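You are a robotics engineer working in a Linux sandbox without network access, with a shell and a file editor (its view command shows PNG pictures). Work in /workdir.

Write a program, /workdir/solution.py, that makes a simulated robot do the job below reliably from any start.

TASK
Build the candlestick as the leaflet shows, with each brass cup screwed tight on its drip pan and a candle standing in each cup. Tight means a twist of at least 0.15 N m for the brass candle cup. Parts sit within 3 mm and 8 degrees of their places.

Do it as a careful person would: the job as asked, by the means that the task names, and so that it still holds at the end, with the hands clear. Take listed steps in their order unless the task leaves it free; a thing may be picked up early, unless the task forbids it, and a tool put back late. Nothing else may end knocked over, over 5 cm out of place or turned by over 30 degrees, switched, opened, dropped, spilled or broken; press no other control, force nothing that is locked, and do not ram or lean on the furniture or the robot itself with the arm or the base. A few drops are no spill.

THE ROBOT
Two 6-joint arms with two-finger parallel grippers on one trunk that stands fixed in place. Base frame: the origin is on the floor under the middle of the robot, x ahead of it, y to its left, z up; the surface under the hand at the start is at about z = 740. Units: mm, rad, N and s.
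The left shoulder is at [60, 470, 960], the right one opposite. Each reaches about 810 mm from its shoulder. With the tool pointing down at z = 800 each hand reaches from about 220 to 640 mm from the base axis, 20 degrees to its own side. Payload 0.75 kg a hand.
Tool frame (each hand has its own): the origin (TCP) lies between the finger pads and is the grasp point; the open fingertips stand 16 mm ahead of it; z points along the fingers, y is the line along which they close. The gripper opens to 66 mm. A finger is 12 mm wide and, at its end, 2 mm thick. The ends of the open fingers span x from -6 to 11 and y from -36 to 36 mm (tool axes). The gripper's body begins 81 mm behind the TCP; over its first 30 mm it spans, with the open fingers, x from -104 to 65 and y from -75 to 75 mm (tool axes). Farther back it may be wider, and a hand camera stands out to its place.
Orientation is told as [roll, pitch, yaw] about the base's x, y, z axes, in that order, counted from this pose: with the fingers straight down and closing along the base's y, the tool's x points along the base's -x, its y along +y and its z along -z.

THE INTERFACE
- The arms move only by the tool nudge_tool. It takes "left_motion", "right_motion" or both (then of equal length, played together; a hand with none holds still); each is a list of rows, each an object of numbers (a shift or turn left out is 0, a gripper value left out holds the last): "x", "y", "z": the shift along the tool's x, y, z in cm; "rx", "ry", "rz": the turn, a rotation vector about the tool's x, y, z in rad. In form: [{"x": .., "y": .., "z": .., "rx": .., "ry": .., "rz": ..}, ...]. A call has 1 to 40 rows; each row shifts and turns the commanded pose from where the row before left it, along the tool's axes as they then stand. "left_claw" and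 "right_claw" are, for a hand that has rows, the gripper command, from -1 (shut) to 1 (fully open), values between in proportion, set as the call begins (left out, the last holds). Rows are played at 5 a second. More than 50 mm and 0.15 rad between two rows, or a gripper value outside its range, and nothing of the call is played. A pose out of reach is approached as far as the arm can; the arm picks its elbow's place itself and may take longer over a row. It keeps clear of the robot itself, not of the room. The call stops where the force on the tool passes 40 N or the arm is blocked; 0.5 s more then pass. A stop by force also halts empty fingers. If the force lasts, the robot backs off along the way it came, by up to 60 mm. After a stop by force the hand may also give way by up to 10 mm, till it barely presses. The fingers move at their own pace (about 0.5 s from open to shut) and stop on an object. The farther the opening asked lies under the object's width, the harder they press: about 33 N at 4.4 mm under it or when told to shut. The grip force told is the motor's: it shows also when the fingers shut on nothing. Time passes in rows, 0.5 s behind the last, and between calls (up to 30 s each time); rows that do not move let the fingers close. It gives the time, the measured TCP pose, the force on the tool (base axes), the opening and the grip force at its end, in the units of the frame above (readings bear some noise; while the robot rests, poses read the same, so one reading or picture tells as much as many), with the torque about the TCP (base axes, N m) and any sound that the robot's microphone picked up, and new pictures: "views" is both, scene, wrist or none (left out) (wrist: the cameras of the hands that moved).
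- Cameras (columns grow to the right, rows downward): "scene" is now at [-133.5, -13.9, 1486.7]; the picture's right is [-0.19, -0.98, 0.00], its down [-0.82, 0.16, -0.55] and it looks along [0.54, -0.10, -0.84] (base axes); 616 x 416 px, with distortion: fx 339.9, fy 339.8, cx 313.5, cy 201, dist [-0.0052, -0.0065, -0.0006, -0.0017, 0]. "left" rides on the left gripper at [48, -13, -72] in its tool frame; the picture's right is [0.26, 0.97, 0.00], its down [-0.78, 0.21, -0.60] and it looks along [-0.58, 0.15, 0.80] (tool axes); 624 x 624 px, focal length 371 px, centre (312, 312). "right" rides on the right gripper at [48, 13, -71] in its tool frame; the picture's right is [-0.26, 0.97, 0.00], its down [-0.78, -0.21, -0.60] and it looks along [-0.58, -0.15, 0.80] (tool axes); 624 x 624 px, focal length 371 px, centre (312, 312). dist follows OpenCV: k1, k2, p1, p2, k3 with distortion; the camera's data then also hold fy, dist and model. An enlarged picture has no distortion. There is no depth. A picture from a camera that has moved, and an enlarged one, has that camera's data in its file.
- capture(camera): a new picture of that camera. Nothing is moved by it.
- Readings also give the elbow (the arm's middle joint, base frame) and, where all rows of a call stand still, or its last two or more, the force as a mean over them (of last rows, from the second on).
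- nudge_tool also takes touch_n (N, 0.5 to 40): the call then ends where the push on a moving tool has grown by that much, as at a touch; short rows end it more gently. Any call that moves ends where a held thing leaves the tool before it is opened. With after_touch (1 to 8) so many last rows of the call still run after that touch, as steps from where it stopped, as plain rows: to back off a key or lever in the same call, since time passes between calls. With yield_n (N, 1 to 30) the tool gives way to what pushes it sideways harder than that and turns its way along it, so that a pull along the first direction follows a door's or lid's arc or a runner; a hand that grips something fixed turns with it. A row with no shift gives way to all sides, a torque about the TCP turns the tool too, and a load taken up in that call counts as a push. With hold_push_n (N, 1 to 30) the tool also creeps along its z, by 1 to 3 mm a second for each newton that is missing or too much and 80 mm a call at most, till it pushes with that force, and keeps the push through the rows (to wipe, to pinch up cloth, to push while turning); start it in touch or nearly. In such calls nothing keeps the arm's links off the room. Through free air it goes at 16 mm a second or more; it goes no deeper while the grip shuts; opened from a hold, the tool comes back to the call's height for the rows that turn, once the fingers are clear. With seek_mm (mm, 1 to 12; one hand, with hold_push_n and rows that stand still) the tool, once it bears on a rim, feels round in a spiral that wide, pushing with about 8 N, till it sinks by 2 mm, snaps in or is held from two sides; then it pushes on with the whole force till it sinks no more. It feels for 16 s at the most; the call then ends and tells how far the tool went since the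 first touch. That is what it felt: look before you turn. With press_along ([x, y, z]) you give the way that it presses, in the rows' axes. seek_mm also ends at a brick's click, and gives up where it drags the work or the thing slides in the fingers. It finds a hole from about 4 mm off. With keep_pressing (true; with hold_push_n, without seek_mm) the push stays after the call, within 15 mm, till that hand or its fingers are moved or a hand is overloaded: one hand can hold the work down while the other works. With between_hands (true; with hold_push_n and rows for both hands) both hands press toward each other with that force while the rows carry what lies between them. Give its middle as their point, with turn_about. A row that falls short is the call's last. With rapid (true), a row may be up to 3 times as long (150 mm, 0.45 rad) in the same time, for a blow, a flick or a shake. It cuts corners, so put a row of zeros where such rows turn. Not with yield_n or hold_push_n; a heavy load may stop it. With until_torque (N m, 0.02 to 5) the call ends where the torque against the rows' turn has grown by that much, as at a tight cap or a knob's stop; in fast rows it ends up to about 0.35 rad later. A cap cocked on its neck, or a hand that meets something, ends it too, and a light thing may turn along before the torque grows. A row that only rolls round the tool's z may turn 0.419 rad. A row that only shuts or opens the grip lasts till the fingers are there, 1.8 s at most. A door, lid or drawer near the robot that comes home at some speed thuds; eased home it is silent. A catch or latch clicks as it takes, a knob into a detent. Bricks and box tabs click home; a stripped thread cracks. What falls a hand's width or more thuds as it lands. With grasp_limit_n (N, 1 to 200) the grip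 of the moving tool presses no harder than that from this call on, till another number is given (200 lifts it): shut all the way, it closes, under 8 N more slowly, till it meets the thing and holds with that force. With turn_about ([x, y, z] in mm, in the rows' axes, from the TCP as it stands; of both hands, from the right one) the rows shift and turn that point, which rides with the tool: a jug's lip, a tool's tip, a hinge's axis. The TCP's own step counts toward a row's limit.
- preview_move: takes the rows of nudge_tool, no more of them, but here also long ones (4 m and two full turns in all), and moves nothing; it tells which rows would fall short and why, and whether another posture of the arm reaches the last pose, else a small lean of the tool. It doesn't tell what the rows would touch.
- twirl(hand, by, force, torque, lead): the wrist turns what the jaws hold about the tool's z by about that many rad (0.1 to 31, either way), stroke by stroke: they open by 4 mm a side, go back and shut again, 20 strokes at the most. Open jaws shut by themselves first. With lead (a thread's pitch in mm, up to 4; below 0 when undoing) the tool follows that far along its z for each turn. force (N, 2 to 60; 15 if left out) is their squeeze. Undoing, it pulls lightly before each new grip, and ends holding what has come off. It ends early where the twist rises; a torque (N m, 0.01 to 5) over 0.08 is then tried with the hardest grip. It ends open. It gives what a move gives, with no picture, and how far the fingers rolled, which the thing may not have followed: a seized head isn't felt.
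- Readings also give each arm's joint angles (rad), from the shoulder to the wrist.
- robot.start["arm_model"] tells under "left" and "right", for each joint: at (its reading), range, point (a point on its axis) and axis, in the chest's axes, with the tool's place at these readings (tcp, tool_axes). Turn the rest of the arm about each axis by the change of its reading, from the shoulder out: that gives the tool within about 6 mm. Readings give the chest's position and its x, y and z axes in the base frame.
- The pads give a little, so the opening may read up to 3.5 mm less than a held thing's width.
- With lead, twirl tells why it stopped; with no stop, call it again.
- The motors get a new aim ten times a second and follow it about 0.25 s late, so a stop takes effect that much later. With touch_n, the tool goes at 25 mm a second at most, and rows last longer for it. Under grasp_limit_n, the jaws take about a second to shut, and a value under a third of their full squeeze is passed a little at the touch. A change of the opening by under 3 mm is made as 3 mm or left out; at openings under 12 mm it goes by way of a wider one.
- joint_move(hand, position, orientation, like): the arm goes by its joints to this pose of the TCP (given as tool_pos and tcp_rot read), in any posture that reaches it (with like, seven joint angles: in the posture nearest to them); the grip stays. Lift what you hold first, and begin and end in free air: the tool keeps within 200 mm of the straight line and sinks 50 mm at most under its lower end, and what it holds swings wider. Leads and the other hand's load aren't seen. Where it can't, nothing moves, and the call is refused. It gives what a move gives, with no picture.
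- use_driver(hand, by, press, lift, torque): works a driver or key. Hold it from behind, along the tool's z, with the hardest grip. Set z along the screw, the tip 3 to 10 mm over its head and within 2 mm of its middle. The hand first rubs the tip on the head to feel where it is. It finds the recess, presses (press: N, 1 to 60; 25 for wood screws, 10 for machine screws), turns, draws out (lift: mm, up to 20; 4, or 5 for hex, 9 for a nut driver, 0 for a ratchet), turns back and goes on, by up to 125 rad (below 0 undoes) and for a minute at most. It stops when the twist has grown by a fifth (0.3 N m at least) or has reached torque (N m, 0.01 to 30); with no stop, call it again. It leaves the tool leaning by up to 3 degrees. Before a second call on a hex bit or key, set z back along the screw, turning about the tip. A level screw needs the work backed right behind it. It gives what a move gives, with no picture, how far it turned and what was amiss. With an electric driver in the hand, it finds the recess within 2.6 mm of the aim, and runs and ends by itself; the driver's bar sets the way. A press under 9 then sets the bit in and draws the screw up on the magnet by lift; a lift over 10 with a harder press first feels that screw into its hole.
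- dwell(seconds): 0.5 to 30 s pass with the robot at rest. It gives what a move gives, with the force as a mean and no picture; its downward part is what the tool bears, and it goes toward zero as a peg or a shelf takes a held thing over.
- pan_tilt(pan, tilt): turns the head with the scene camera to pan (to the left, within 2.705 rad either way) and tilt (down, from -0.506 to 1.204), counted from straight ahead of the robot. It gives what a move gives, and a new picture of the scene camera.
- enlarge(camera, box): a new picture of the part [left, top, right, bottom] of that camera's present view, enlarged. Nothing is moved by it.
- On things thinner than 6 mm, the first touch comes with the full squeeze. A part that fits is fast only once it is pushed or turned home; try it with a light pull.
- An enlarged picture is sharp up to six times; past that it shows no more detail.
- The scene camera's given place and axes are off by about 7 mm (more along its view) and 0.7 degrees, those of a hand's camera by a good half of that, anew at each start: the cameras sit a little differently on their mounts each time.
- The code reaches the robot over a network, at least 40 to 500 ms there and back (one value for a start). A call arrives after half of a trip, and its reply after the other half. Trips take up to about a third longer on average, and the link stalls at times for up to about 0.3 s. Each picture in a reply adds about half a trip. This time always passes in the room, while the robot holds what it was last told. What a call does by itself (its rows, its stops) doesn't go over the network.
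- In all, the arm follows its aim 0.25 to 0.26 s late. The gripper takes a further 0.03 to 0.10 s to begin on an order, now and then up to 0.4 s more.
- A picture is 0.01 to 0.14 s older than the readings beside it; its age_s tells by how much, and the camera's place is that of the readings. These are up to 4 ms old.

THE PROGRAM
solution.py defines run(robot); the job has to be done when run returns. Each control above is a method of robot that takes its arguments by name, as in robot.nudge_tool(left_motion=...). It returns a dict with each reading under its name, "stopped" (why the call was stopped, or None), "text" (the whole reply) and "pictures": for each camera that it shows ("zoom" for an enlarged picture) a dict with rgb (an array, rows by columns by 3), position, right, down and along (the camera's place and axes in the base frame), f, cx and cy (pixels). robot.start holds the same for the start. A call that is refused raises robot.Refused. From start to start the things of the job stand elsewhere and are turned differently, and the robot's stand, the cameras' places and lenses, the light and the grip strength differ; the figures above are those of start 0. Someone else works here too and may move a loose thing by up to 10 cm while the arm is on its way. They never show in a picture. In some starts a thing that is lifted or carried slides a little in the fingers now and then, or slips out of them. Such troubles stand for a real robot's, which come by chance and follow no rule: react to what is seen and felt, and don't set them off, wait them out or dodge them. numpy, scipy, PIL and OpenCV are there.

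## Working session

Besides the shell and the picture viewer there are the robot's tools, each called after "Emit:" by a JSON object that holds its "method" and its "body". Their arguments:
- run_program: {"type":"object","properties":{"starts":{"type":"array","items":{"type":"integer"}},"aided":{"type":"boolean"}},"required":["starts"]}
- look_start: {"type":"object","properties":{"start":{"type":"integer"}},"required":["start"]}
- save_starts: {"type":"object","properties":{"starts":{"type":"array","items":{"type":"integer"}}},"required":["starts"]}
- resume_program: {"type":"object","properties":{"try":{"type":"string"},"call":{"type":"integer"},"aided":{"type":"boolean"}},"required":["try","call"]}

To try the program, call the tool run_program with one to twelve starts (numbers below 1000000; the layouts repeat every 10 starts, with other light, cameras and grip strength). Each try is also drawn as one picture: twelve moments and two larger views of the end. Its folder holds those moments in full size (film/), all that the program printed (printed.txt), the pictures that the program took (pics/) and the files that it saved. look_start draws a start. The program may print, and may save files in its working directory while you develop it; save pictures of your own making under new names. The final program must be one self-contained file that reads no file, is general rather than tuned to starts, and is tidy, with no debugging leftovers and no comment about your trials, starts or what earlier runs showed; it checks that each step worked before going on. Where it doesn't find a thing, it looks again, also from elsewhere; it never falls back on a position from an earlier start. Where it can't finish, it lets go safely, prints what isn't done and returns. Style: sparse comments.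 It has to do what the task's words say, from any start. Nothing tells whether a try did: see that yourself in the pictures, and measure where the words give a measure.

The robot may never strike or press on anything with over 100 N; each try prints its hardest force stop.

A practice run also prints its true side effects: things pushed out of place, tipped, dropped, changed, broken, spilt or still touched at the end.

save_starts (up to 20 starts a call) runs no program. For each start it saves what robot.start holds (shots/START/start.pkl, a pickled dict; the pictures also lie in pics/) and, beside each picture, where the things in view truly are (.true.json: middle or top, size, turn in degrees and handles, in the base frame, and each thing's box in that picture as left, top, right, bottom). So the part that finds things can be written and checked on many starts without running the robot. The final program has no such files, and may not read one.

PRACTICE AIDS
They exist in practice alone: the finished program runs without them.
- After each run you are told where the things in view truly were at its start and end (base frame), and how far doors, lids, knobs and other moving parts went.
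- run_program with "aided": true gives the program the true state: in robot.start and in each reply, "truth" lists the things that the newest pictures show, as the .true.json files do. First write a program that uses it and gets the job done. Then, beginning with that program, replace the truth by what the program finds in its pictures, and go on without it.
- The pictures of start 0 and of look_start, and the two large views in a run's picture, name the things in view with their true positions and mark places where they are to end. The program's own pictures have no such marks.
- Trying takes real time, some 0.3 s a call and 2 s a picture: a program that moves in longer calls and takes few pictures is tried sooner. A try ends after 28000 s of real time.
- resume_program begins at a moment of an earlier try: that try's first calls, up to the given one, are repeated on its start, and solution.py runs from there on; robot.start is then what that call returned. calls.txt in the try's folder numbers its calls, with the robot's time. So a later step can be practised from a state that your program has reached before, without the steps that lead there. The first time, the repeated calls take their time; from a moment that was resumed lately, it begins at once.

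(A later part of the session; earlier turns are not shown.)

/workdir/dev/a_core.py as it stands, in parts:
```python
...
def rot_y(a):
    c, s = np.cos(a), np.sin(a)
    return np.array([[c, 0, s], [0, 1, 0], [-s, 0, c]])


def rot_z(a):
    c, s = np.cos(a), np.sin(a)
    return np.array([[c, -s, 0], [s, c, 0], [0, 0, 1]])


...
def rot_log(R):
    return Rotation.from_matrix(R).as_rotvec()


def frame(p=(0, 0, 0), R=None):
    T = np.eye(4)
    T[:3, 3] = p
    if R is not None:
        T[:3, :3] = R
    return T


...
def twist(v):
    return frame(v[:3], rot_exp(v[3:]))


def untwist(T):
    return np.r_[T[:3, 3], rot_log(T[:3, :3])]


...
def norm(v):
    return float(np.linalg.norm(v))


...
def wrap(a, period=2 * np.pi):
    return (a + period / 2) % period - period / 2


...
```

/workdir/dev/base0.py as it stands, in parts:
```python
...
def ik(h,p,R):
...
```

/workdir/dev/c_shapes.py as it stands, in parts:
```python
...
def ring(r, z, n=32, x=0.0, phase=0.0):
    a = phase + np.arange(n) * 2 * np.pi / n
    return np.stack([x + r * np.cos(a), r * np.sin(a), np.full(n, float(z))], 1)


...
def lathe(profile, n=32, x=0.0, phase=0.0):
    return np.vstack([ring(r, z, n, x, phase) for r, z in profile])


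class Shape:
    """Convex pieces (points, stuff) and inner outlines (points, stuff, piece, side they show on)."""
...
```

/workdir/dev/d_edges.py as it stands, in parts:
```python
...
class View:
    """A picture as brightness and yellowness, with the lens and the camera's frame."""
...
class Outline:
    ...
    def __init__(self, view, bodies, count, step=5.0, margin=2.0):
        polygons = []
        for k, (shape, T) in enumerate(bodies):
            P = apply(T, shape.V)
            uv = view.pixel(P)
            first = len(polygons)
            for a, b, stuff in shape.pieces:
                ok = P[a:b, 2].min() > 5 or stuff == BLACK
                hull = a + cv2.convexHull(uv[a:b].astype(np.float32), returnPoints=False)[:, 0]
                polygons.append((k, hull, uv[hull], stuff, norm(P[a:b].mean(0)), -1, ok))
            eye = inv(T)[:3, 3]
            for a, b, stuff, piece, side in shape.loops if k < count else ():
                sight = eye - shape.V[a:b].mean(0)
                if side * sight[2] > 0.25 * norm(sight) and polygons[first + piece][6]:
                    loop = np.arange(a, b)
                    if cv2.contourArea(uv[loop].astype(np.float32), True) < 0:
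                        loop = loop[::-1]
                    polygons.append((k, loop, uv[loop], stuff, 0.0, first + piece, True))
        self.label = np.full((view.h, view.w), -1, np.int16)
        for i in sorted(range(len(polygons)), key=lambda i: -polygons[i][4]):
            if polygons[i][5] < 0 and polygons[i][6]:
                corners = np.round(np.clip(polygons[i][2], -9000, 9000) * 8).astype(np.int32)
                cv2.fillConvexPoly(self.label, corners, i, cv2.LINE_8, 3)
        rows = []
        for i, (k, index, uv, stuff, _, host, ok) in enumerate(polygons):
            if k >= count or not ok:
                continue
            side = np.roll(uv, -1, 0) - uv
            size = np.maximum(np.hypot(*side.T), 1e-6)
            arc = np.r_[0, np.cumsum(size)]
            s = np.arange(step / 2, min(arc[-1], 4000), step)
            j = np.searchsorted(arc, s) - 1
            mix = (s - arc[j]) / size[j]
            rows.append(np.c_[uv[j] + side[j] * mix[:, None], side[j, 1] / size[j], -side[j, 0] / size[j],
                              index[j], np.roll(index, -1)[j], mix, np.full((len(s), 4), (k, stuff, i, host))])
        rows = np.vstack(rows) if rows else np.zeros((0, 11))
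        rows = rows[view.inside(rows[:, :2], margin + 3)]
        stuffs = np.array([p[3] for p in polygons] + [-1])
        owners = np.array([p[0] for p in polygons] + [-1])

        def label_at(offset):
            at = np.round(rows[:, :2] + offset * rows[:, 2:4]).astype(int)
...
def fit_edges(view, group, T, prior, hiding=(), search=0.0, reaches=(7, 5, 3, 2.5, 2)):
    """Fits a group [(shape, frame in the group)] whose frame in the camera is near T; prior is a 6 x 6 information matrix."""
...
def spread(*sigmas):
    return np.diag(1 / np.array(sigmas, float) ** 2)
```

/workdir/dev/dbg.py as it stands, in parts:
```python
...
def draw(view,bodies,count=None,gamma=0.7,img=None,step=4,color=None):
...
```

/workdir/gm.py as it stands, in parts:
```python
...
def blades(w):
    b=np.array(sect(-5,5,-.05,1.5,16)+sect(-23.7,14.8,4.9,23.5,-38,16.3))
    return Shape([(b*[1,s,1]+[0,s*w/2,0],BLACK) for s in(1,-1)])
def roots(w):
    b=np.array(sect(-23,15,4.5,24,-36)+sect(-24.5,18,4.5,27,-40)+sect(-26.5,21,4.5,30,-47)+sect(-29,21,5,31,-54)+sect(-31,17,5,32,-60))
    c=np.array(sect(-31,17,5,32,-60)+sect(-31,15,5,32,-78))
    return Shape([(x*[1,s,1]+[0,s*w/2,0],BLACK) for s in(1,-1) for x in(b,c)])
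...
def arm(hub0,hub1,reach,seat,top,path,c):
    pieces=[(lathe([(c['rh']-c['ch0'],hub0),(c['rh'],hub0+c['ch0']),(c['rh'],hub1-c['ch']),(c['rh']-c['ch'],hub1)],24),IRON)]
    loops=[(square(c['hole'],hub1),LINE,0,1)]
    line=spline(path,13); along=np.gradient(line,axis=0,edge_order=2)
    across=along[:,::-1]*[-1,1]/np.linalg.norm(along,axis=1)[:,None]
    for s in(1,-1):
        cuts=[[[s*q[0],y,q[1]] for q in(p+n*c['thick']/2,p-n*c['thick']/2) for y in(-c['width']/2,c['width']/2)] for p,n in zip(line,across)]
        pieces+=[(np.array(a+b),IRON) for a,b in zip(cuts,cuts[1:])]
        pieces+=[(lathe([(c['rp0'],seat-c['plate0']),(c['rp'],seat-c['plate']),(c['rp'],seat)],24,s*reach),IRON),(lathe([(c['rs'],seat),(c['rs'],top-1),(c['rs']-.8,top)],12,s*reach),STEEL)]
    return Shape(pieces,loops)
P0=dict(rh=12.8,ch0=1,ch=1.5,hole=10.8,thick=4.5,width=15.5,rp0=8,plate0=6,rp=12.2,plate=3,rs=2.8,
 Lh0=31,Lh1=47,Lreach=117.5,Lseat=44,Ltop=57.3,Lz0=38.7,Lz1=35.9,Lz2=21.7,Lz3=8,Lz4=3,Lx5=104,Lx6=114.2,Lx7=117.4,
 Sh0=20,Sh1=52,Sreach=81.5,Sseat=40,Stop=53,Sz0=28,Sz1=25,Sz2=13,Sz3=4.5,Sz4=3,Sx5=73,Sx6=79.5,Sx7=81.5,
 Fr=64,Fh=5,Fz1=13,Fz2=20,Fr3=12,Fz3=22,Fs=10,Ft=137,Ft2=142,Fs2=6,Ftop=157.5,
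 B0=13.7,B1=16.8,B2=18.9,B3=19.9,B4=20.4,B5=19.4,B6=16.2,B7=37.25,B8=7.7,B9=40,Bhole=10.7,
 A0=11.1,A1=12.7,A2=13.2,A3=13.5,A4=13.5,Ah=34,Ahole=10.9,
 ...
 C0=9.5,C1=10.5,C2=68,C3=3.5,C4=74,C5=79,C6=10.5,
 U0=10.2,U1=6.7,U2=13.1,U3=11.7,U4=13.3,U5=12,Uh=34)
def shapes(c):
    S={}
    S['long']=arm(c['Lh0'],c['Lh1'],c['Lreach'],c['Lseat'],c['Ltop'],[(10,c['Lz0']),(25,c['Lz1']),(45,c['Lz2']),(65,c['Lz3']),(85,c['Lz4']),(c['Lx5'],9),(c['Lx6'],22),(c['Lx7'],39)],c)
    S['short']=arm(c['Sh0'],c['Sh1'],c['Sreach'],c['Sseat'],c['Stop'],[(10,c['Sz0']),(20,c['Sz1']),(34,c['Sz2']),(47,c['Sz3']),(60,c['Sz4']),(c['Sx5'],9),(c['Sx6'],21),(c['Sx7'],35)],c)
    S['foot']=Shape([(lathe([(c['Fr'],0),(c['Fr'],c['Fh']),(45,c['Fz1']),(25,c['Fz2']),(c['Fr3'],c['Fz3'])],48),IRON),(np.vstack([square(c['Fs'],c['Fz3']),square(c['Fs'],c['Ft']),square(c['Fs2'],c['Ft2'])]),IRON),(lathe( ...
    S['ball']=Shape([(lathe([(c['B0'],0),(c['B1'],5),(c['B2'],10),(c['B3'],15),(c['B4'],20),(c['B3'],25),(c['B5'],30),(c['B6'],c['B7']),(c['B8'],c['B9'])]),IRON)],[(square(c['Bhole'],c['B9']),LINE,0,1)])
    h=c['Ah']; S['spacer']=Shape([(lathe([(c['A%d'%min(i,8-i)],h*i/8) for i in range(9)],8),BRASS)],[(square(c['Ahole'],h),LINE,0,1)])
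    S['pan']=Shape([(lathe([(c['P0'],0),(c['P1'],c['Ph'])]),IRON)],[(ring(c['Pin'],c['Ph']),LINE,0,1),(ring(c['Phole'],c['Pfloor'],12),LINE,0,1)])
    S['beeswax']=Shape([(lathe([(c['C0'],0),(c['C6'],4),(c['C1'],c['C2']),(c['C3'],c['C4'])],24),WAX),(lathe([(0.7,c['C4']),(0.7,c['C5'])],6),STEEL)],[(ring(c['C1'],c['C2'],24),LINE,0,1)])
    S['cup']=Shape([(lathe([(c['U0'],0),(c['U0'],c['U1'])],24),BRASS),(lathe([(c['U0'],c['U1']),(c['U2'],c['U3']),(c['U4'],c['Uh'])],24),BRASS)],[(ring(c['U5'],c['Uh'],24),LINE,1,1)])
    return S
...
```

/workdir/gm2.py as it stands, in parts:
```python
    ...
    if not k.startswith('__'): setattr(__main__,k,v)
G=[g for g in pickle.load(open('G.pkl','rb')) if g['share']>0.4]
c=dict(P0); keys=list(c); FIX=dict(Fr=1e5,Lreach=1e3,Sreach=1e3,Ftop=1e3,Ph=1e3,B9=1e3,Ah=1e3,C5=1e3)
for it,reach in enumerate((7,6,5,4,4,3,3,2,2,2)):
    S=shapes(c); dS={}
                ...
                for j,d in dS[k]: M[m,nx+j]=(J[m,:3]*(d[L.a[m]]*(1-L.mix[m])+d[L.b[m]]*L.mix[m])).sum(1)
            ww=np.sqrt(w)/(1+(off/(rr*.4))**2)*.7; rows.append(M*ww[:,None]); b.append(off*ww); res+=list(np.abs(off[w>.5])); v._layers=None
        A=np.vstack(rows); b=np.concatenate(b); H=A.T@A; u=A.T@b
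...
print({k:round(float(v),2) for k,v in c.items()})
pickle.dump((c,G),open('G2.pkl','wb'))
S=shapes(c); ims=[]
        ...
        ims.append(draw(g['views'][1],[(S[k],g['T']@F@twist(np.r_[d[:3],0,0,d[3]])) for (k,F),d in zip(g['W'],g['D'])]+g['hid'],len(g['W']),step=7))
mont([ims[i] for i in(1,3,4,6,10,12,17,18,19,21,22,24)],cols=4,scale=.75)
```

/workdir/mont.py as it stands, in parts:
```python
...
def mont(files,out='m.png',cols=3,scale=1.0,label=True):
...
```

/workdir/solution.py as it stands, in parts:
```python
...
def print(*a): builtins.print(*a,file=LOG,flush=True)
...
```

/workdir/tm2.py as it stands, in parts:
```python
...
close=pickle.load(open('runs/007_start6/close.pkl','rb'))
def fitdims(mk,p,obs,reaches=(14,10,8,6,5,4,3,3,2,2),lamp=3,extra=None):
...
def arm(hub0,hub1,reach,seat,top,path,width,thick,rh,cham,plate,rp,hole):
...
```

View /workdir/m.png

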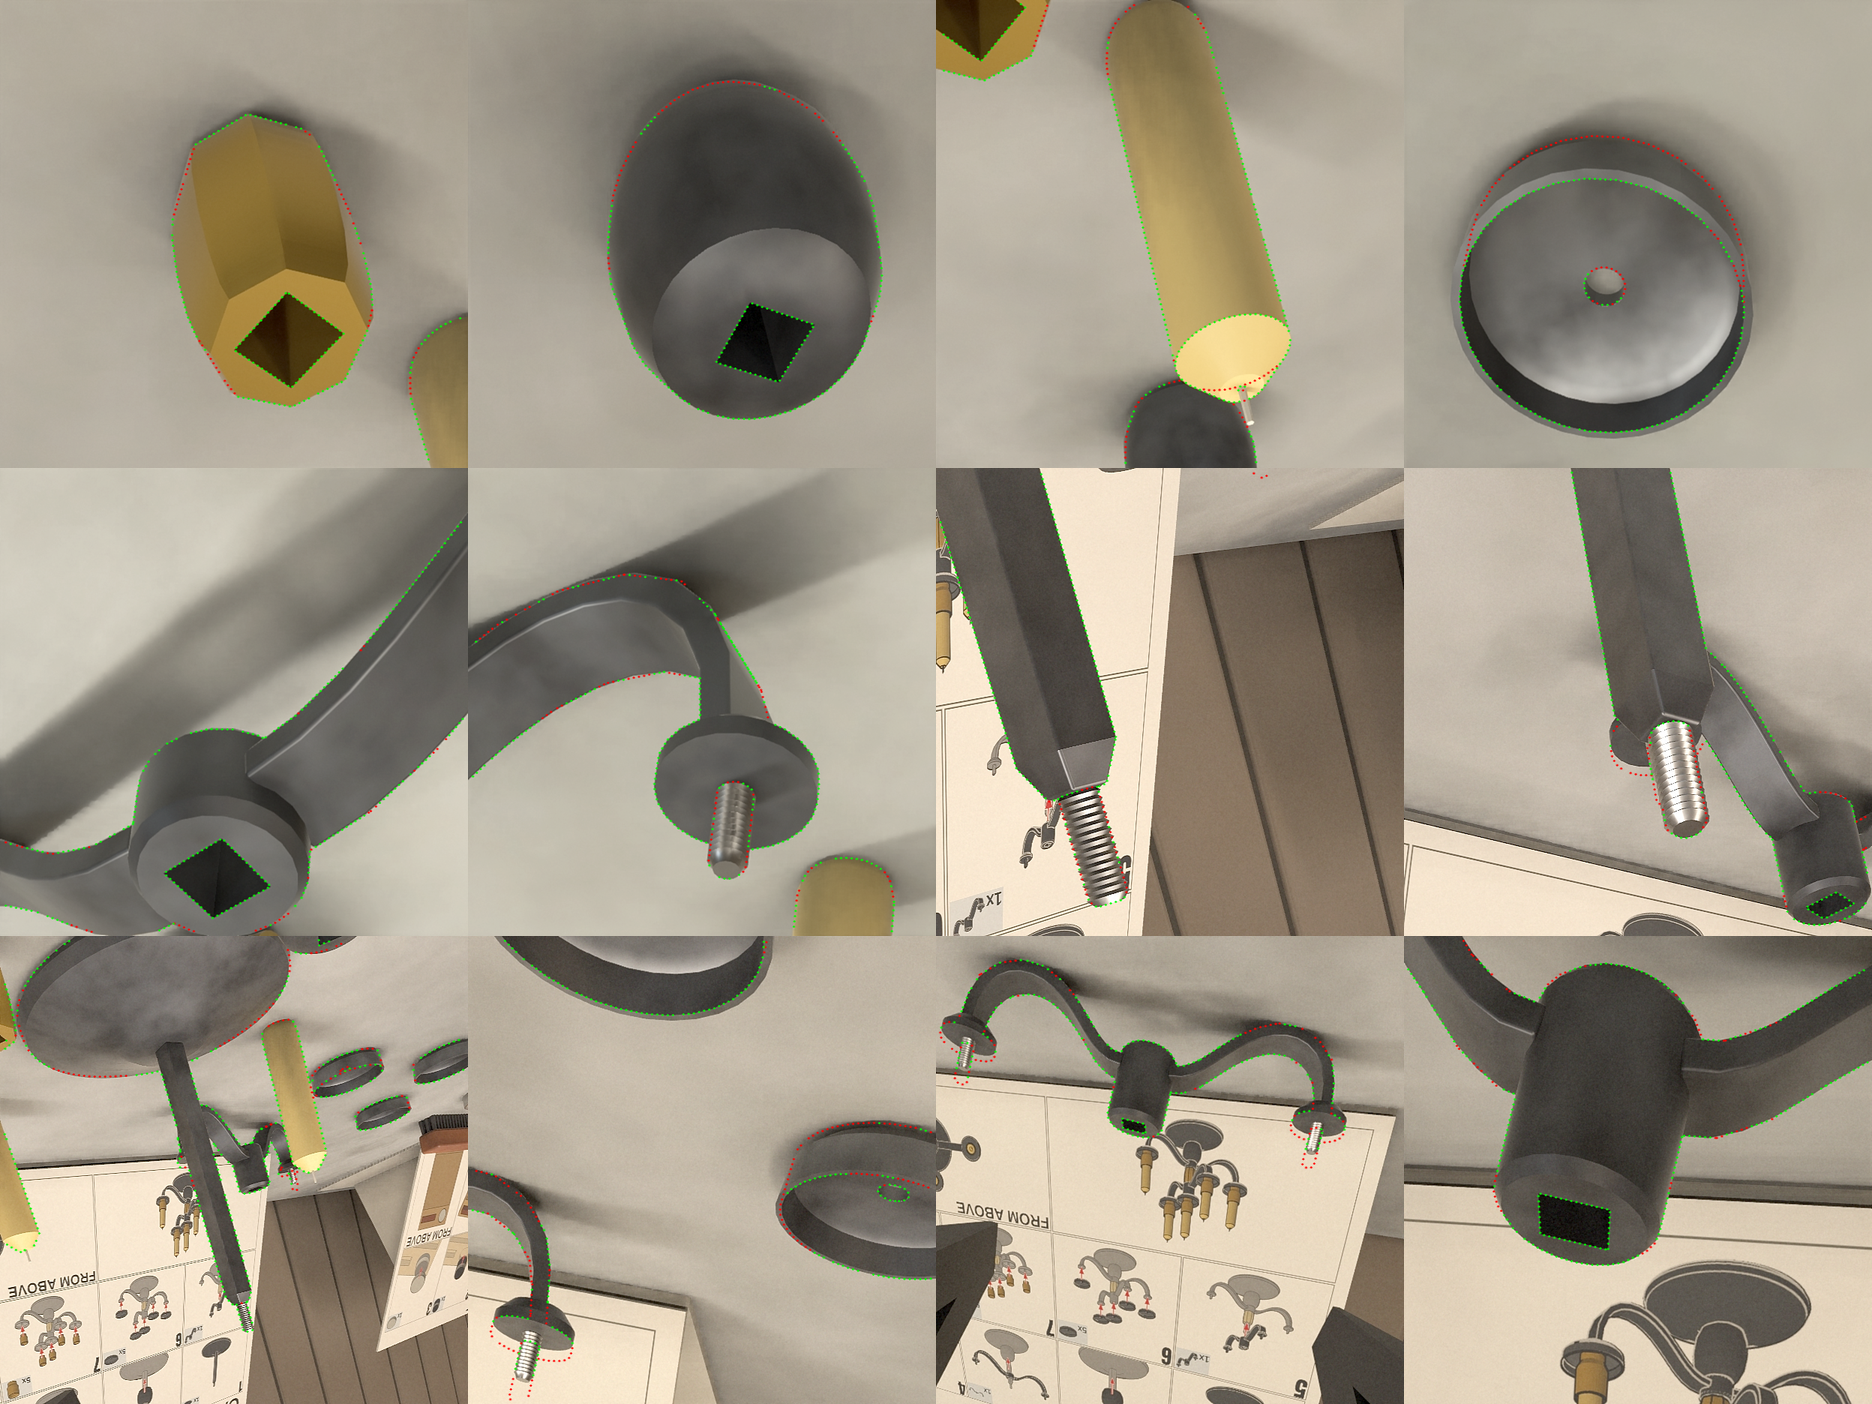

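```bash
cd /workdir && python3 - <<'E'
s=open('dev/d_edges.py').read()
old=s[s.index("            for a, b, stuff, piece, side in shape.loops"):s.index("        self.label = np.full")]
new='''            for a, b, piece, side, half in shape.loops if k < count else ():
                middle = shape.V[a:b].mean(0)
                sight = eye - middle
                if side * sight[2] > 0.25 * norm(sight) and polygons[first + piece][6]:
                    loop = np.arange(a, b)
                    if cv2.contourArea(uv[loop].astype(np.float32), True) < 0:
                        loop = loop[::-1]
                    halves[len(polygons)] = half * (shape.V[loop] - middle) @ sight >= 0
                    polygons.append((k, loop, uv[loop], LINE, 0.0, first + piece, True))
'''
s=s.replace(old,new).replace("        polygons = []\n","        polygons, halves = [], {}\n")
s=s.replace("""            mix = (s - arc[j]) / size[j]
""","""            if i in halves:
                s, j = s[halves[i][j]], j[halves[i][j]]
            mix = (s - arc[j]) / size[j]
""")
open('dev/d_edges.py','w').write(s)
s=open('gm.py').read()
s=s.replace("LINE,0,1)","0,1,0)").replace("LINE,1,1)","1,1,0)")
s=s.replace("[(ring(c['Pin'],c['Ph']),0,1,0),(ring(c['Phole'],c['Pfloor'],12),0,1,0)]","[(ring(c['Pin'],c['Ph']),0,1,0),(ring(c['P1'],c['Ph']),0,1,1),(ring(c['Pfr'],c['Pfz']),0,1,-1),(ring(c['Phole'],c['Pfloor'],12),0,1,0)]")
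s=s.replace("[(ring(c['C1'],c['C2'],24),0,1,0)]","[(ring(c['C1'],c['C2'],24),0,1,1)]")
s=s.replace(",(lathe([(0.7,c['C4']),(0.7,c['C5'])],6),STEEL)","").replace("(c['Sx6'],21),(c['Sx7'],35)]","(c['Sx6'],19),(c['Sx7'],30)]")
s=s.replace("U0=10.2,","Pfr=23.9,Pfz=2.5,U0=10.2,")
open('gm.py','w').write(s)
s=open('gm2.py').read()
s=s.replace("G=[g for g in pickle.load(open('G.pkl','rb')) if g['share']>0.4]","c1,G=pickle.load(open('G2.pkl','rb'))\nfor g in G: g['hid']=[(blades(66),g['mount']),(roots(66),g['mount'])] if g['hid'] else []")
s=s.replace("c=dict(P0);","c={**P0,**c1,**dict(Sseat=33,Stop=46,Sx5=74,Sx6=80,Sx7=82,P0=24.3,P1=26,Pin=24.5,Ph=11,Phole=3.5,Pfloor=2.5,rp0=9,plate0=5)};")
s=s.replace("(7,6,5,4,4,3,3,2,2,2)","(3,3,2,2,2,2,2,2,2,2)").replace("*.7; rows","*(1.5 if close and v.f>1000 else .4); rows").replace("'G2.pkl','wb'","'G3.pkl','wb'")
s=s.replace("(1,3,4,6,10,12,17,18,19,21,22,24)","(5,6,4,21,22,25,19,20)")
open('gm2.py','w').write(s)
E
time python3 gm2.py
```

```text
0 0.3171009123325348 0.8013372610336993
1 0.3031741678714752 0.8347603999826847
2 0.29165150225162506 0.8583476072289999
3 0.28800709545612335 0.8571254376643963
4 0.28135161101818085 0.8604176084008485
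5 0.27473433315753937 0.8631599951416723
6 0.2716178894042969 0.8631102775824195
7 0.2670103460550308 0.8666701492277421
8 0.2632814198732376 0.8679629565156843
9 0.2605058550834656 0.8684354747509895
{'rh': 12.9, 'ch0': 2.36, 'ch': 1.6, 'hole': 10.84, 'thick': 4.47, 'width': 15.63, 'rp0': 7.81, 'plate0': 7.11, 'rp': 11.92, 'plate': 3.07, 'rs': 2.89, 'Lh0': 30.04, 'Lh1': 46.6, 'Lreach': 117.93, 'Lseat': 44.55, 'Ltop': 57.37, 'Lz0': 38.62, 'Lz1': 36.01, 'Lz2': 21.56, 'Lz3': 7.45, 'Lz4': 2.71, 'Lx5': 105.27, 'Lx6': 114.7, 'Lx7': 117.97, 'Sh0': 22.04, 'Sh1': 54.62, 'Sreach': 81.86, 'Sseat': 34.68, 'Stop': 47.23, 'Sz0': 30.88, 'Sz1': 28.21, 'Sz2': 14.98, 'Sz3': 5.11, 'Sz4': 1.88, 'Sx5': 75.67, 'Sx6': 80.42, 'Sx7': 82.18, 'Fr': 62.66, 'Fh': 6.93, 'Fz1': 14.03, 'Fz2': 19.86, 'Fr3': 12.0, 'Fz3': 22.0, 'Fs': 9.63, 'Ft': 138.02, 'Ft2': 143.06, 'Fs2': 5.62, 'Ftop': 157.38, 'B0': 14.33, 'B1': 17.13, 'B2': 19.29, 'B3': 20.14, 'B4': 20.82, 'B5': 19.68, 'B6': 16.34, 'B7': 37.37, 'B8': 7.67, 'B9': 39.99, 'Bhole': 10.8, 'A0': 10.96, 'A1': 12.54, 'A2': 13.14, 'A3': 13.33, 'A4': 13.47, 'Ah': 34.04, 'Ahole': 10.85, 'P0': 24.7, 'P1': 26.31, 'Ph': 10.82, 'Pin': 24.77, 'Phole': 3.73, 'Pfloor': 2.27, 'C0': 9.02, 'C1': 10.39, 'C2': 71.94, 'C3': 4.12, 'C4': 78.92, 'C5': 78.58, 'C6': 10.36, 'Pfr': 23.9, 'Pfz': 4.17, 'U0': 10.2, 'U1': 6.7, 'U2': 13.1, 'U3': 11.7, 'U4': 13.3, 'U5': 12.0, 'Uh': 34.0}
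real	0m41.832s
user	1m16.235s
sys	0m2.213s
```

View /workdir/m.png

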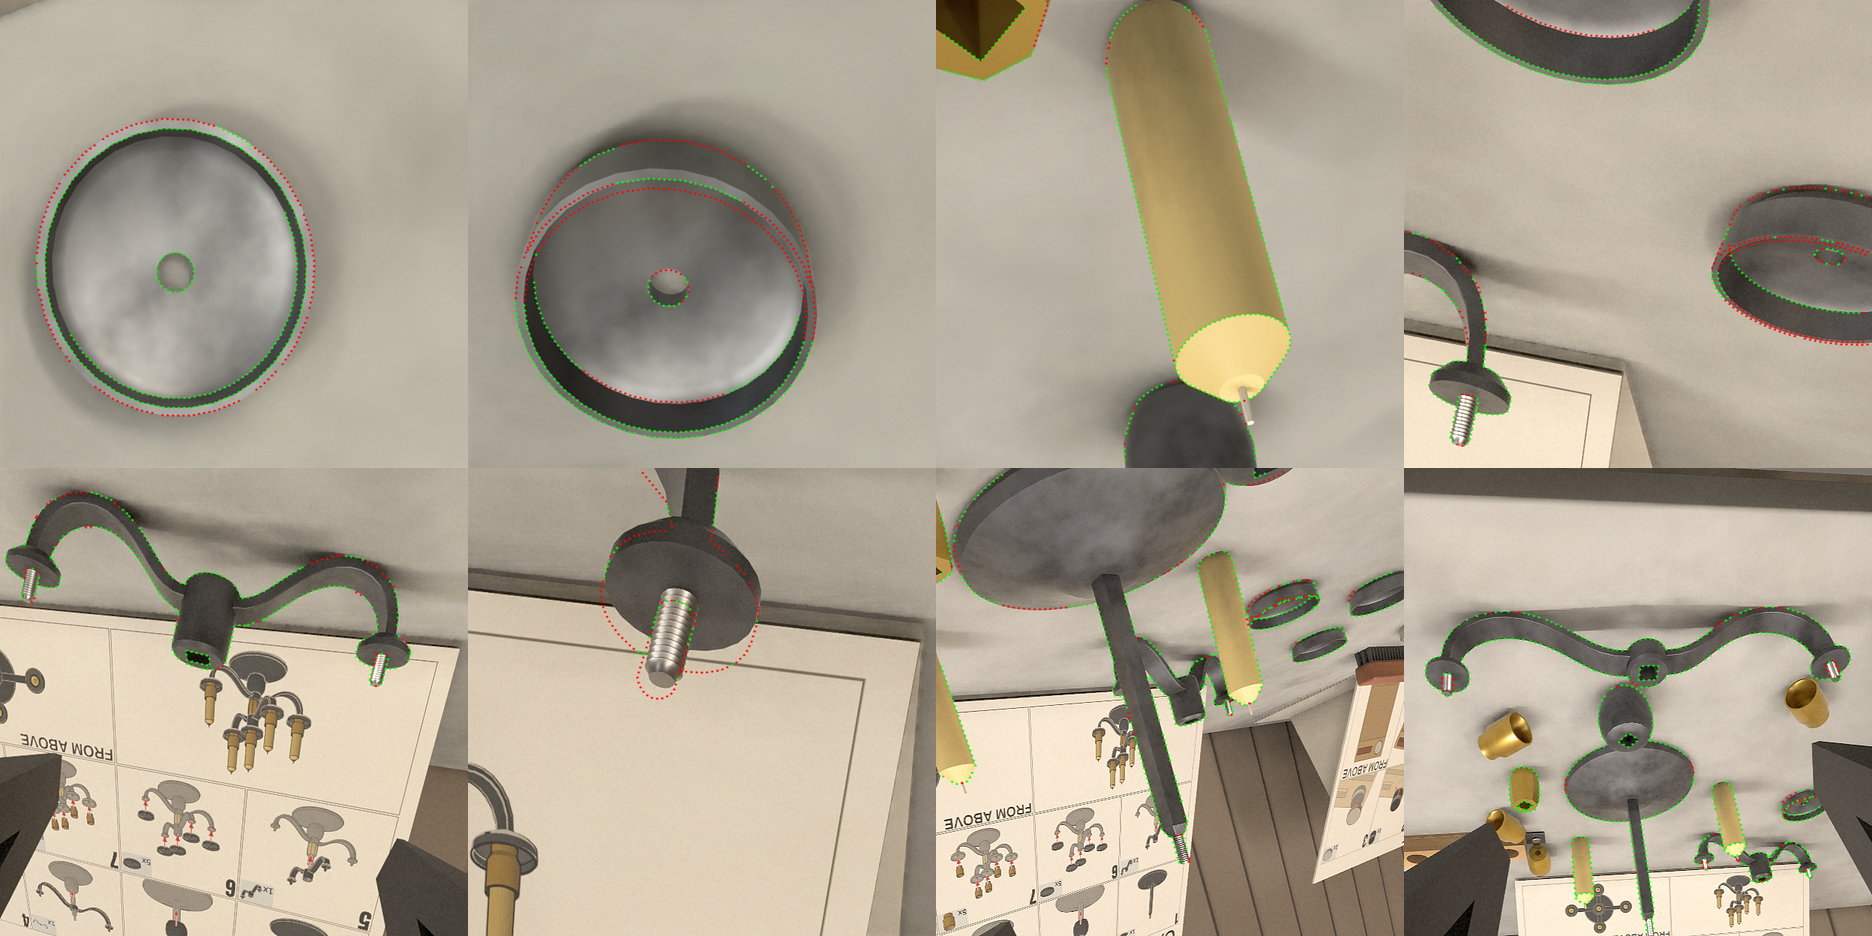

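```bash
cd /workdir && cat > t8.py <<'E'
exec(open('tm2.py').read().split("def arm(")[0])
c2=pickle.load(open('runs/009_start4/close.pkl','rb'))
def pan(p): return Shape([(lathe([(p[0],0),(26,p[1])]),IRON)],[(ring(p[2],p[1]),0,1,0),(ring(26,p[1]),0,1,1),(ring(p[3],p[4]),0,1,-1),(ring(p[5],p[6],12),0,1,0)])
def cup(p): return Shape([(lathe([(p[0],0),(p[1],p[2])],24),BRASS),(lathe([(p[1],p[2]),(p[3],p[4]),(13.5,p[7])],24),BRASS)],[(ring(p[5],p[7],24),1,1,0),(ring(p[6],0,12),0,-1,0)])
p=[24.5,11,24.5,23.8,3,3.6,2.3]; obs=[]
rng=np.random.default_rng(0)
for z,X in((close[5][4],[292,337,740]),(close[6][4],[292,337,740]),(c2[4][4],[537,190,740])):
    v=View.of(z); best=fit_edges(v,[(pan(p),np.eye(4))],inv(v.T)@frame(X),spread(20,20,20,.06,.06,.06),search=170,reaches=(25,18,12,8,6,4,3))
    for k in range(60):
        f=fit_edges(v,[(pan(p),np.eye(4))],best.T@twist(rng.normal(size=6)*[1,1,4,.04,.04,0]),spread(20,20,20,.06,.06,.06),reaches=(6,4,3,2,2))
        if f.share>best.share: best=f
    obs.append([v,best.T])
p=fitdims(pan,p,obs,reaches=(4,4,3,3,2,2,2)); print(p)
ims=[draw(v,[(pan(p),T)],step=6) for v,T in obs]
p=[10.3,10.3,6.8,13.3,12,12.2,3.2,34.3]; obs=[]
for z,X in((close[7][4],[398,101,753]),(close[8][4],[398,101,753]),(c2[9][4],[373,117,753]),(c2[10][4],[373,117,753])):
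    v=View.of(z); best=None
    for a in np.arange(0,6.2,0.26):
        f=fit_edges(v,[(cup(p),np.eye(4))],inv(v.T)@frame(X,rot_z(a)@rot_y(np.pi/2))@frame([0,0,-17]),spread(20,20,20,.06,.06,.06),search=220,reaches=(25,18,12,8,6,4,3))
        if best is None or f.count>best.count: best=f
    obs.append([v,best.T]); print((v.T@best.T)[:3,2])
p=fitdims(cup,p,obs,reaches=(6,4,4,3,3,2,2,2)); print(p)
ims+=[draw(v,[(cup(p),T)],step=6) for v,T in obs]
mont(ims,cols=4,scale=.75)
E
python3 t8.py
```

```text
Traceback (most recent call last):
  File "/workdir/t8.py", line 13, in <module>
    p=fitdims(pan,p,obs,reaches=(4,4,3,3,2,2,2)); print(p)
  File "<string>", line 9, in fitdims
  File "<string>", line 150, in find_edges
  File "<string>", line 45, in sample
ValueError: cannot reshape array of size 0 into shape (0,newaxis,2)
```

View /workdir/m.png

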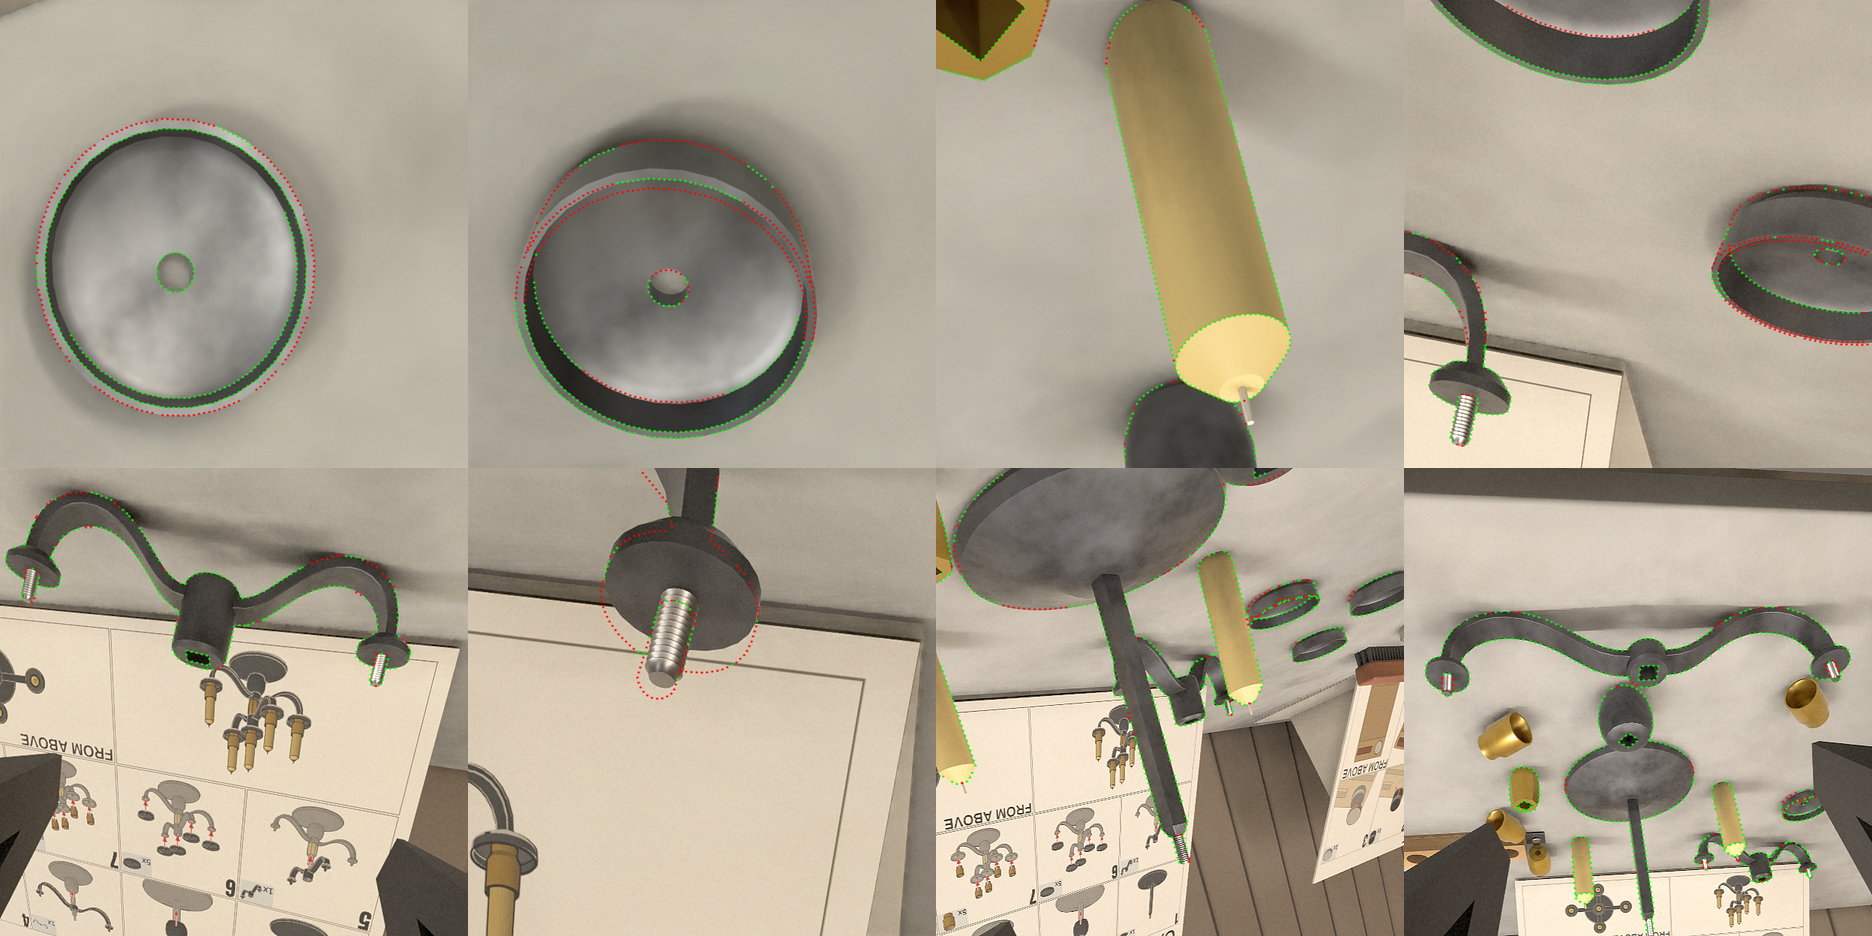

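```bash
cd /workdir && python3 - <<'E'
s=open('t8.py').read()
s=s.replace("c2=pickle","c1,G=pickle.load(open('G3.pkl','rb')); G=[g for g in G if g['tag'][0]=='close']\ndef VV(z):\n    v=View.of(z); v.T=inv([g for g in G if np.array_equal(g['views'][1].rgb,v.rgb)][0]['T']); return v\nc2=pickle")
s=s.replace("v=View.of(z); best","v=VV(z); best").replace("[537,190,740]","[512,287,740]").replace("search=170,reaches=(25,18,12,8,6,4,3)","reaches=(6,4,3)").replace("search=220","search=20")
s=s.replace(",(c2[4][4],[512,287,740])",",(c2[4][4],[608,334,740])")
open('t8.py','w').write(s)
E
python3 t8.py
```

```text
[24.39 10.75 24.45 23.69  3.29  3.66  2.88]
[0.19 0.98 0.01]
[ 0.2   0.98 -0.01]
[-0.71 -0.7  -0.01]
[-0.71 -0.7  -0.01]
[10.47 10.49  7.01 13.49 12.04 12.19  3.37 34.98]
```

View /workdir/m.png

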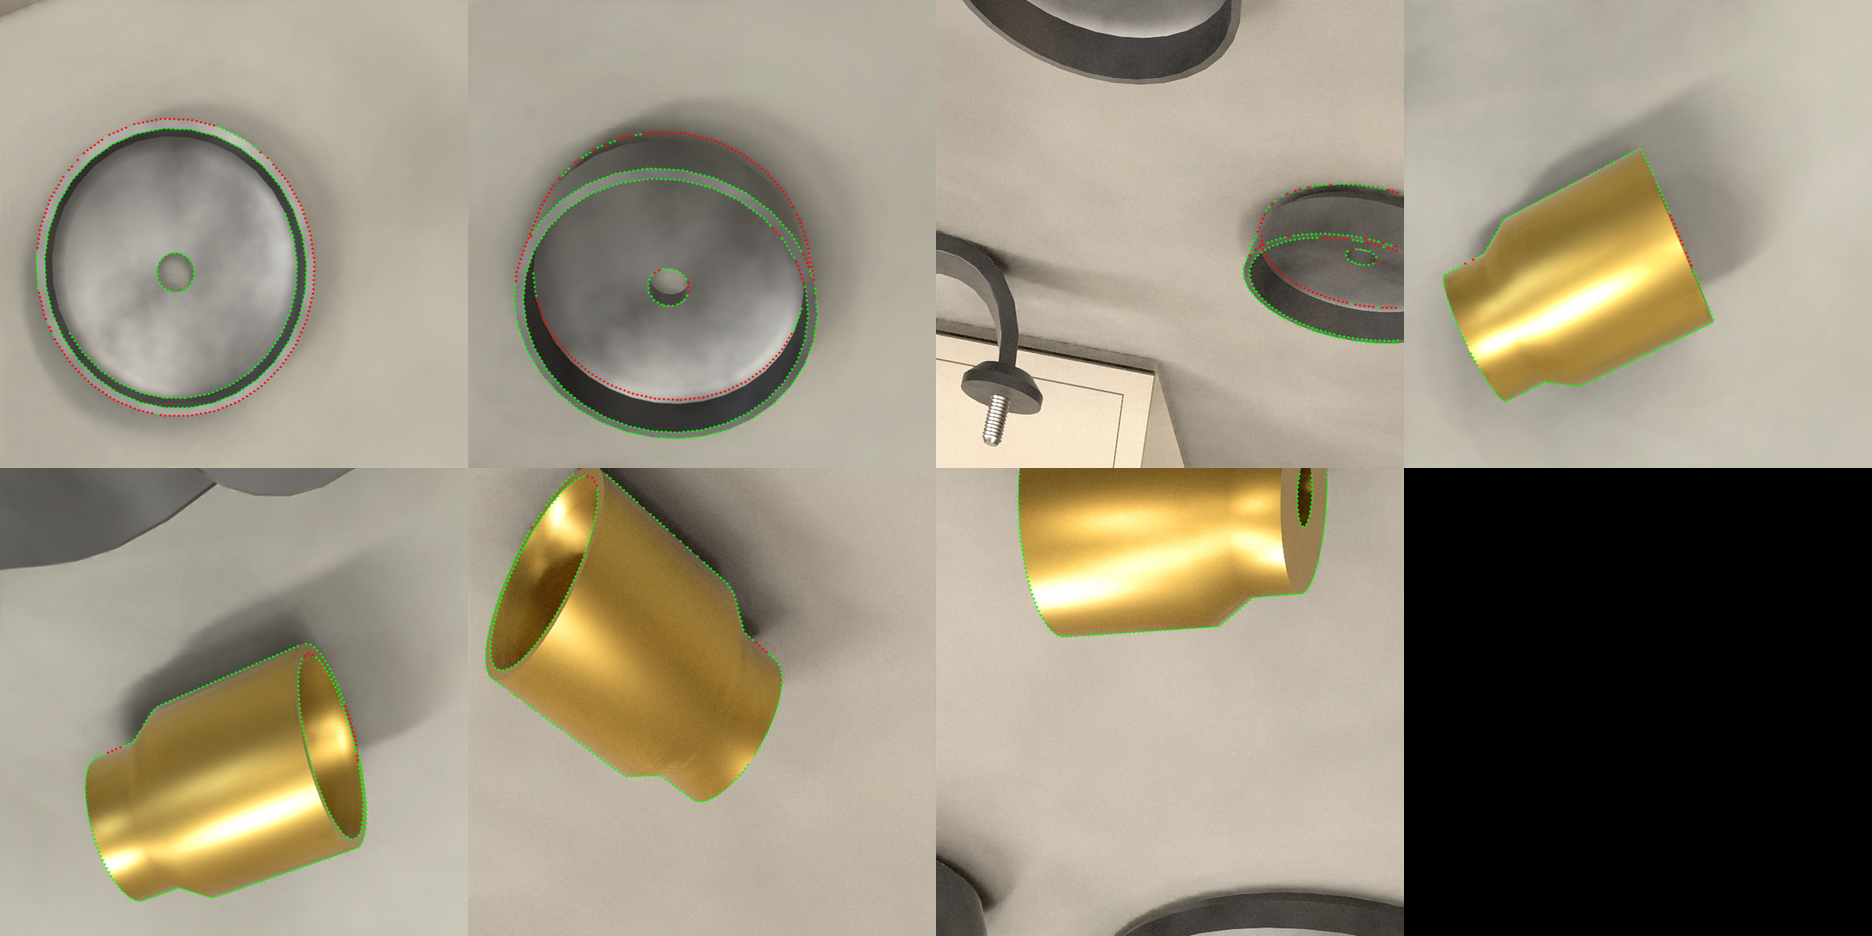

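```bash
cd /workdir && sed -i 's/lathe(\[(p\[0\],0),(26,p\[1\])\])/lathe([(21.5,0),(p[0],p[7]),(26,p[1])])/; s/p=\[24.5,11,24.5,23.8,3,3.6,2.3\]/p=[25,10.75,24.45,23.7,2.9,3.66,2.8,2.6]/' t8.py && python3 t8.py | head -1
cat > k1.py <<'E'
for f in('a_core','c_shapes','d_edges','dbg'): exec(open(f'/workdir/dev/{f}.py').read())
ns={}; exec(open('dev/base0.py').read(),ns); ik=ns['ik']
c,G=pickle.load(open('G3.pkl','rb'))
D={}
for g in G:
    if g['tag'][0]=='scene':
        print('scene',untwist(g['T']@g['views'][0].T)*[1,1,1,57.3,57.3,57.3]); continue
    if g['share']<.55 or np.sqrt(np.diag(np.linalg.inv(g['H'])))[3:].max()>.004: continue
    h=g['tag'][2]; true=inv(g['T'])@g['mount']; told=g['tool']
    q=ik(h,told[:3,3],told[:3,:3])
    if q is None: continue
    if abs(q[4])>2: q[4]=wrap(q[4]+np.pi); q[5]*=-1; q[6]=wrap(q[6]+np.pi)
    D.setdefault((g['tag'][1],h),[]).append((q,told,true,inv(g['T']),g['views'][0].T,g['H'],g['mount']))
for k in list(D)[:3]:
    print(k)
    for q,told,true,*_ in D[k]:
        qt=ik(k[1],true[:3,3],true[:3,:3])
        print(q[[0,1,3,4,5,6]],'dp',true[:3,3]-told[:3,3],'dr(tool)',np.degrees(rot_log(told[:3,:3].T@true[:3,:3])),'dq',None if qt is None else (wrap(qt-q)*1000)[[0,1,3,4,5,6]].round())
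pickle.dump(D,open('D.pkl','wb'))
E
python3 k1.py
```

```text
[24.65 10.87 24.45 23.69  3.4   3.66  2.99  2.35]
scene [ -4.68   1.   -13.84   1.32  -0.56   0.27]
scene [ 2.02 -3.27 -9.47  0.15 -0.3   0.33]
scene [ 1.88 -1.6   7.6   0.03 -0.27  0.59]
scene [  1.13   2.93 -14.69   0.1    0.05  -0.08]
scene [-2.24 -1.95  4.35 -0.48 -0.13  0.26]
scene [-2.25  3.96 -2.4  -0.54 -0.29  0.05]
scene [-2.55 -4.61  2.09  0.27 -0.67 -0.16]
scene [ -2.13 -10.08  19.72   0.79  -0.11  -0.42]
scene [ 2.13 -2.77  1.97 -0.07 -0.69  0.23]
scene [-3.58  5.78  6.37 -0.4  -1.22  0.19]
(0, 'left')
[ 0.75  0.64  0.82 -0.07  1.88 -0.34] dp [-4.13  4.73  0.92] dr(tool) [ 3.57 -1.67 -0.53] dq [-28. -40.  64.  66. -31.   2.]
[0.98 0.25 1.46 0.   1.43 0.97] dp [-7.95 -1.16  1.42] dr(tool) [ 2.54  2.96 -2.32] dq [-15. -18.  23.  68. -13.  16.]
[ 0.02  0.21  1.61  0.23  1.16 -2.25] dp [5.6  5.98 3.73] dr(tool) [-2.85 -2.23 -3.25] dq [-42.   6. -10.  73.   0. -12.]
[ 0.64  0.11  1.62 -0.02  1.52 -0.23] dp [-6.42  1.01  1.36] dr(tool) [ 3.8  -1.37 -1.92] dq [-29. -25.  28.  67. -11.   1.]
[ 0.2  -0.1   2.02  0.27  0.98 -0.84] dp [-0.4   3.06  2.58] dr(tool) [ 1.41 -2.85 -3.81] dq [-41. -14.  19.  76.  -8. -16.]
[ 0.63  0.38  1.27  0.05  1.39 -0.11] dp [-4.36  2.62  1.16] dr(tool) [ 3.71 -0.93 -2.38] dq [-28. -26.  40.  70. -21.  -0.]
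(0, 'right')
[0.67 0.21 1.52 0.03 1.37 0.14] dp [-5.59  1.7   1.81] dr(tool) [-1.5  -1.61 -1.16] dq [  1. -32.  41.  23. -40. -25.]
[ 0.75  0.12  1.73  0.1   1.19 -0.61] dp [-3.78  0.12  2.21] dr(tool) [ 0.03 -2.17 -1.05] dq [ -4. -29.  35.  24. -36. -32.]
[ 0.62 -0.56  2.39 -0.05  1.05  0.35] dp [-6.38  2.03  2.03] dr(tool) [-1.72 -1.41 -0.81] dq [  7. -41.  24.  22. -16. -19.]
[ 0.39 -0.29  2.2   0.24  1.03 -0.85] dp [-2.76 -1.88  1.53] dr(tool) [ 0.6  -1.94 -0.97] dq [-15. -31.  30.  26. -25. -44.]
[ 0.56  0.05  1.85  0.    1.13 -1.58] dp [-0.05 -0.68  2.34] dr(tool) [ 1.61 -1.02 -0.94] dq [-12. -20.  19.  23. -27. -38.]
[ 0.78  0.72  0.8   0.03  1.59 -0.52] dp [-4.85 -0.5   1.93] dr(tool) [-0.3  -2.3  -1.34] dq [ -4. -55.  93.  25. -70. -29.]
[ 0.7   0.2   1.52  0.03  1.39 -0.98] dp [-2.55 -0.39  2.24] dr(tool) [ 0.74 -2.03 -1.21] dq [ -8. -28.  33.  23. -35. -34.]
[ 0.85  0.48  1.18 -0.03  1.43  0.38] dp [-6.92  1.95  1.78] dr(tool) [-1.92 -1.34 -1.23] dq [  4. -38.  58.  23. -53. -21.]
[ 0.74  0.14  1.8   0.06  0.89 -0.43] dp [-3.85 -0.25  2.69] dr(tool) [-0.23 -2.07 -0.72] dq [ -3. -28.  36.  27. -39. -33.]
(1, 'left')
[ 0.68  0.5   1.16  0.01  1.28 -1.44] dp [0.27 5.19 0.63] dr(tool) [ 0.57 -0.63  1.77] dq [-13.  -6.   6.  15.   9. -48.]
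[ 0.91  0.66  0.73 -0.03  1.69  0.36] dp [-2.84  4.25  0.39] dr(tool) [0.59 0.87 2.15] dq [ -6. -17.  29.  15.  -1. -42.]
[0.51 0.15 1.61 0.08 1.23 0.74] dp [-3.15  1.22 -0.47] dr(tool) [0.24 1.1  1.7 ] dq [ -7.  -3.   6.  18.  10. -43.]
[ 0.5   0.03  1.7  -0.01  1.44 -0.67] dp [-3.07  3.96 -0.31] dr(tool) [ 1.05 -0.11  1.93] dq [-14.  -8.  11.  15.   7. -50.]
[ 0.85 -0.13  2.09  0.03  0.97 -0.12] dp [-2.73  4.59 -0.66] dr(tool) [0.83 0.54 1.4 ] dq [-12.  -9.  11.  19.  10. -47.]
[ 0.94 -0.05  1.98  0.22  0.76  0.96] dp [-2.17  1.58 -0.01] dr(tool) [-0.15  0.83  1.31] dq [ -5.  -3.   2.  17.  13. -39.]
[ 0.98  0.2   1.51 -0.08  1.32  0.59] dp [-3.    3.93 -0.5 ] dr(tool) [0.36 1.07 1.79] dq [ -7.  -8.  11.  17.   9. -42.]
[ 0.74 -0.1   2.02  0.17  0.83  0.83] dp [-2.28  1.16 -0.15] dr(tool) [-0.11  0.97  1.33] dq [ -6.  -1.  -0.  17.  15. -40.]
[ 0.82  0.05  1.79 -0.03  1.16  0.17] dp [-3.09  3.98 -0.53] dr(tool) [0.71 0.79 1.63] dq [ -9.  -8.  11.  17.   9. -44.]
```

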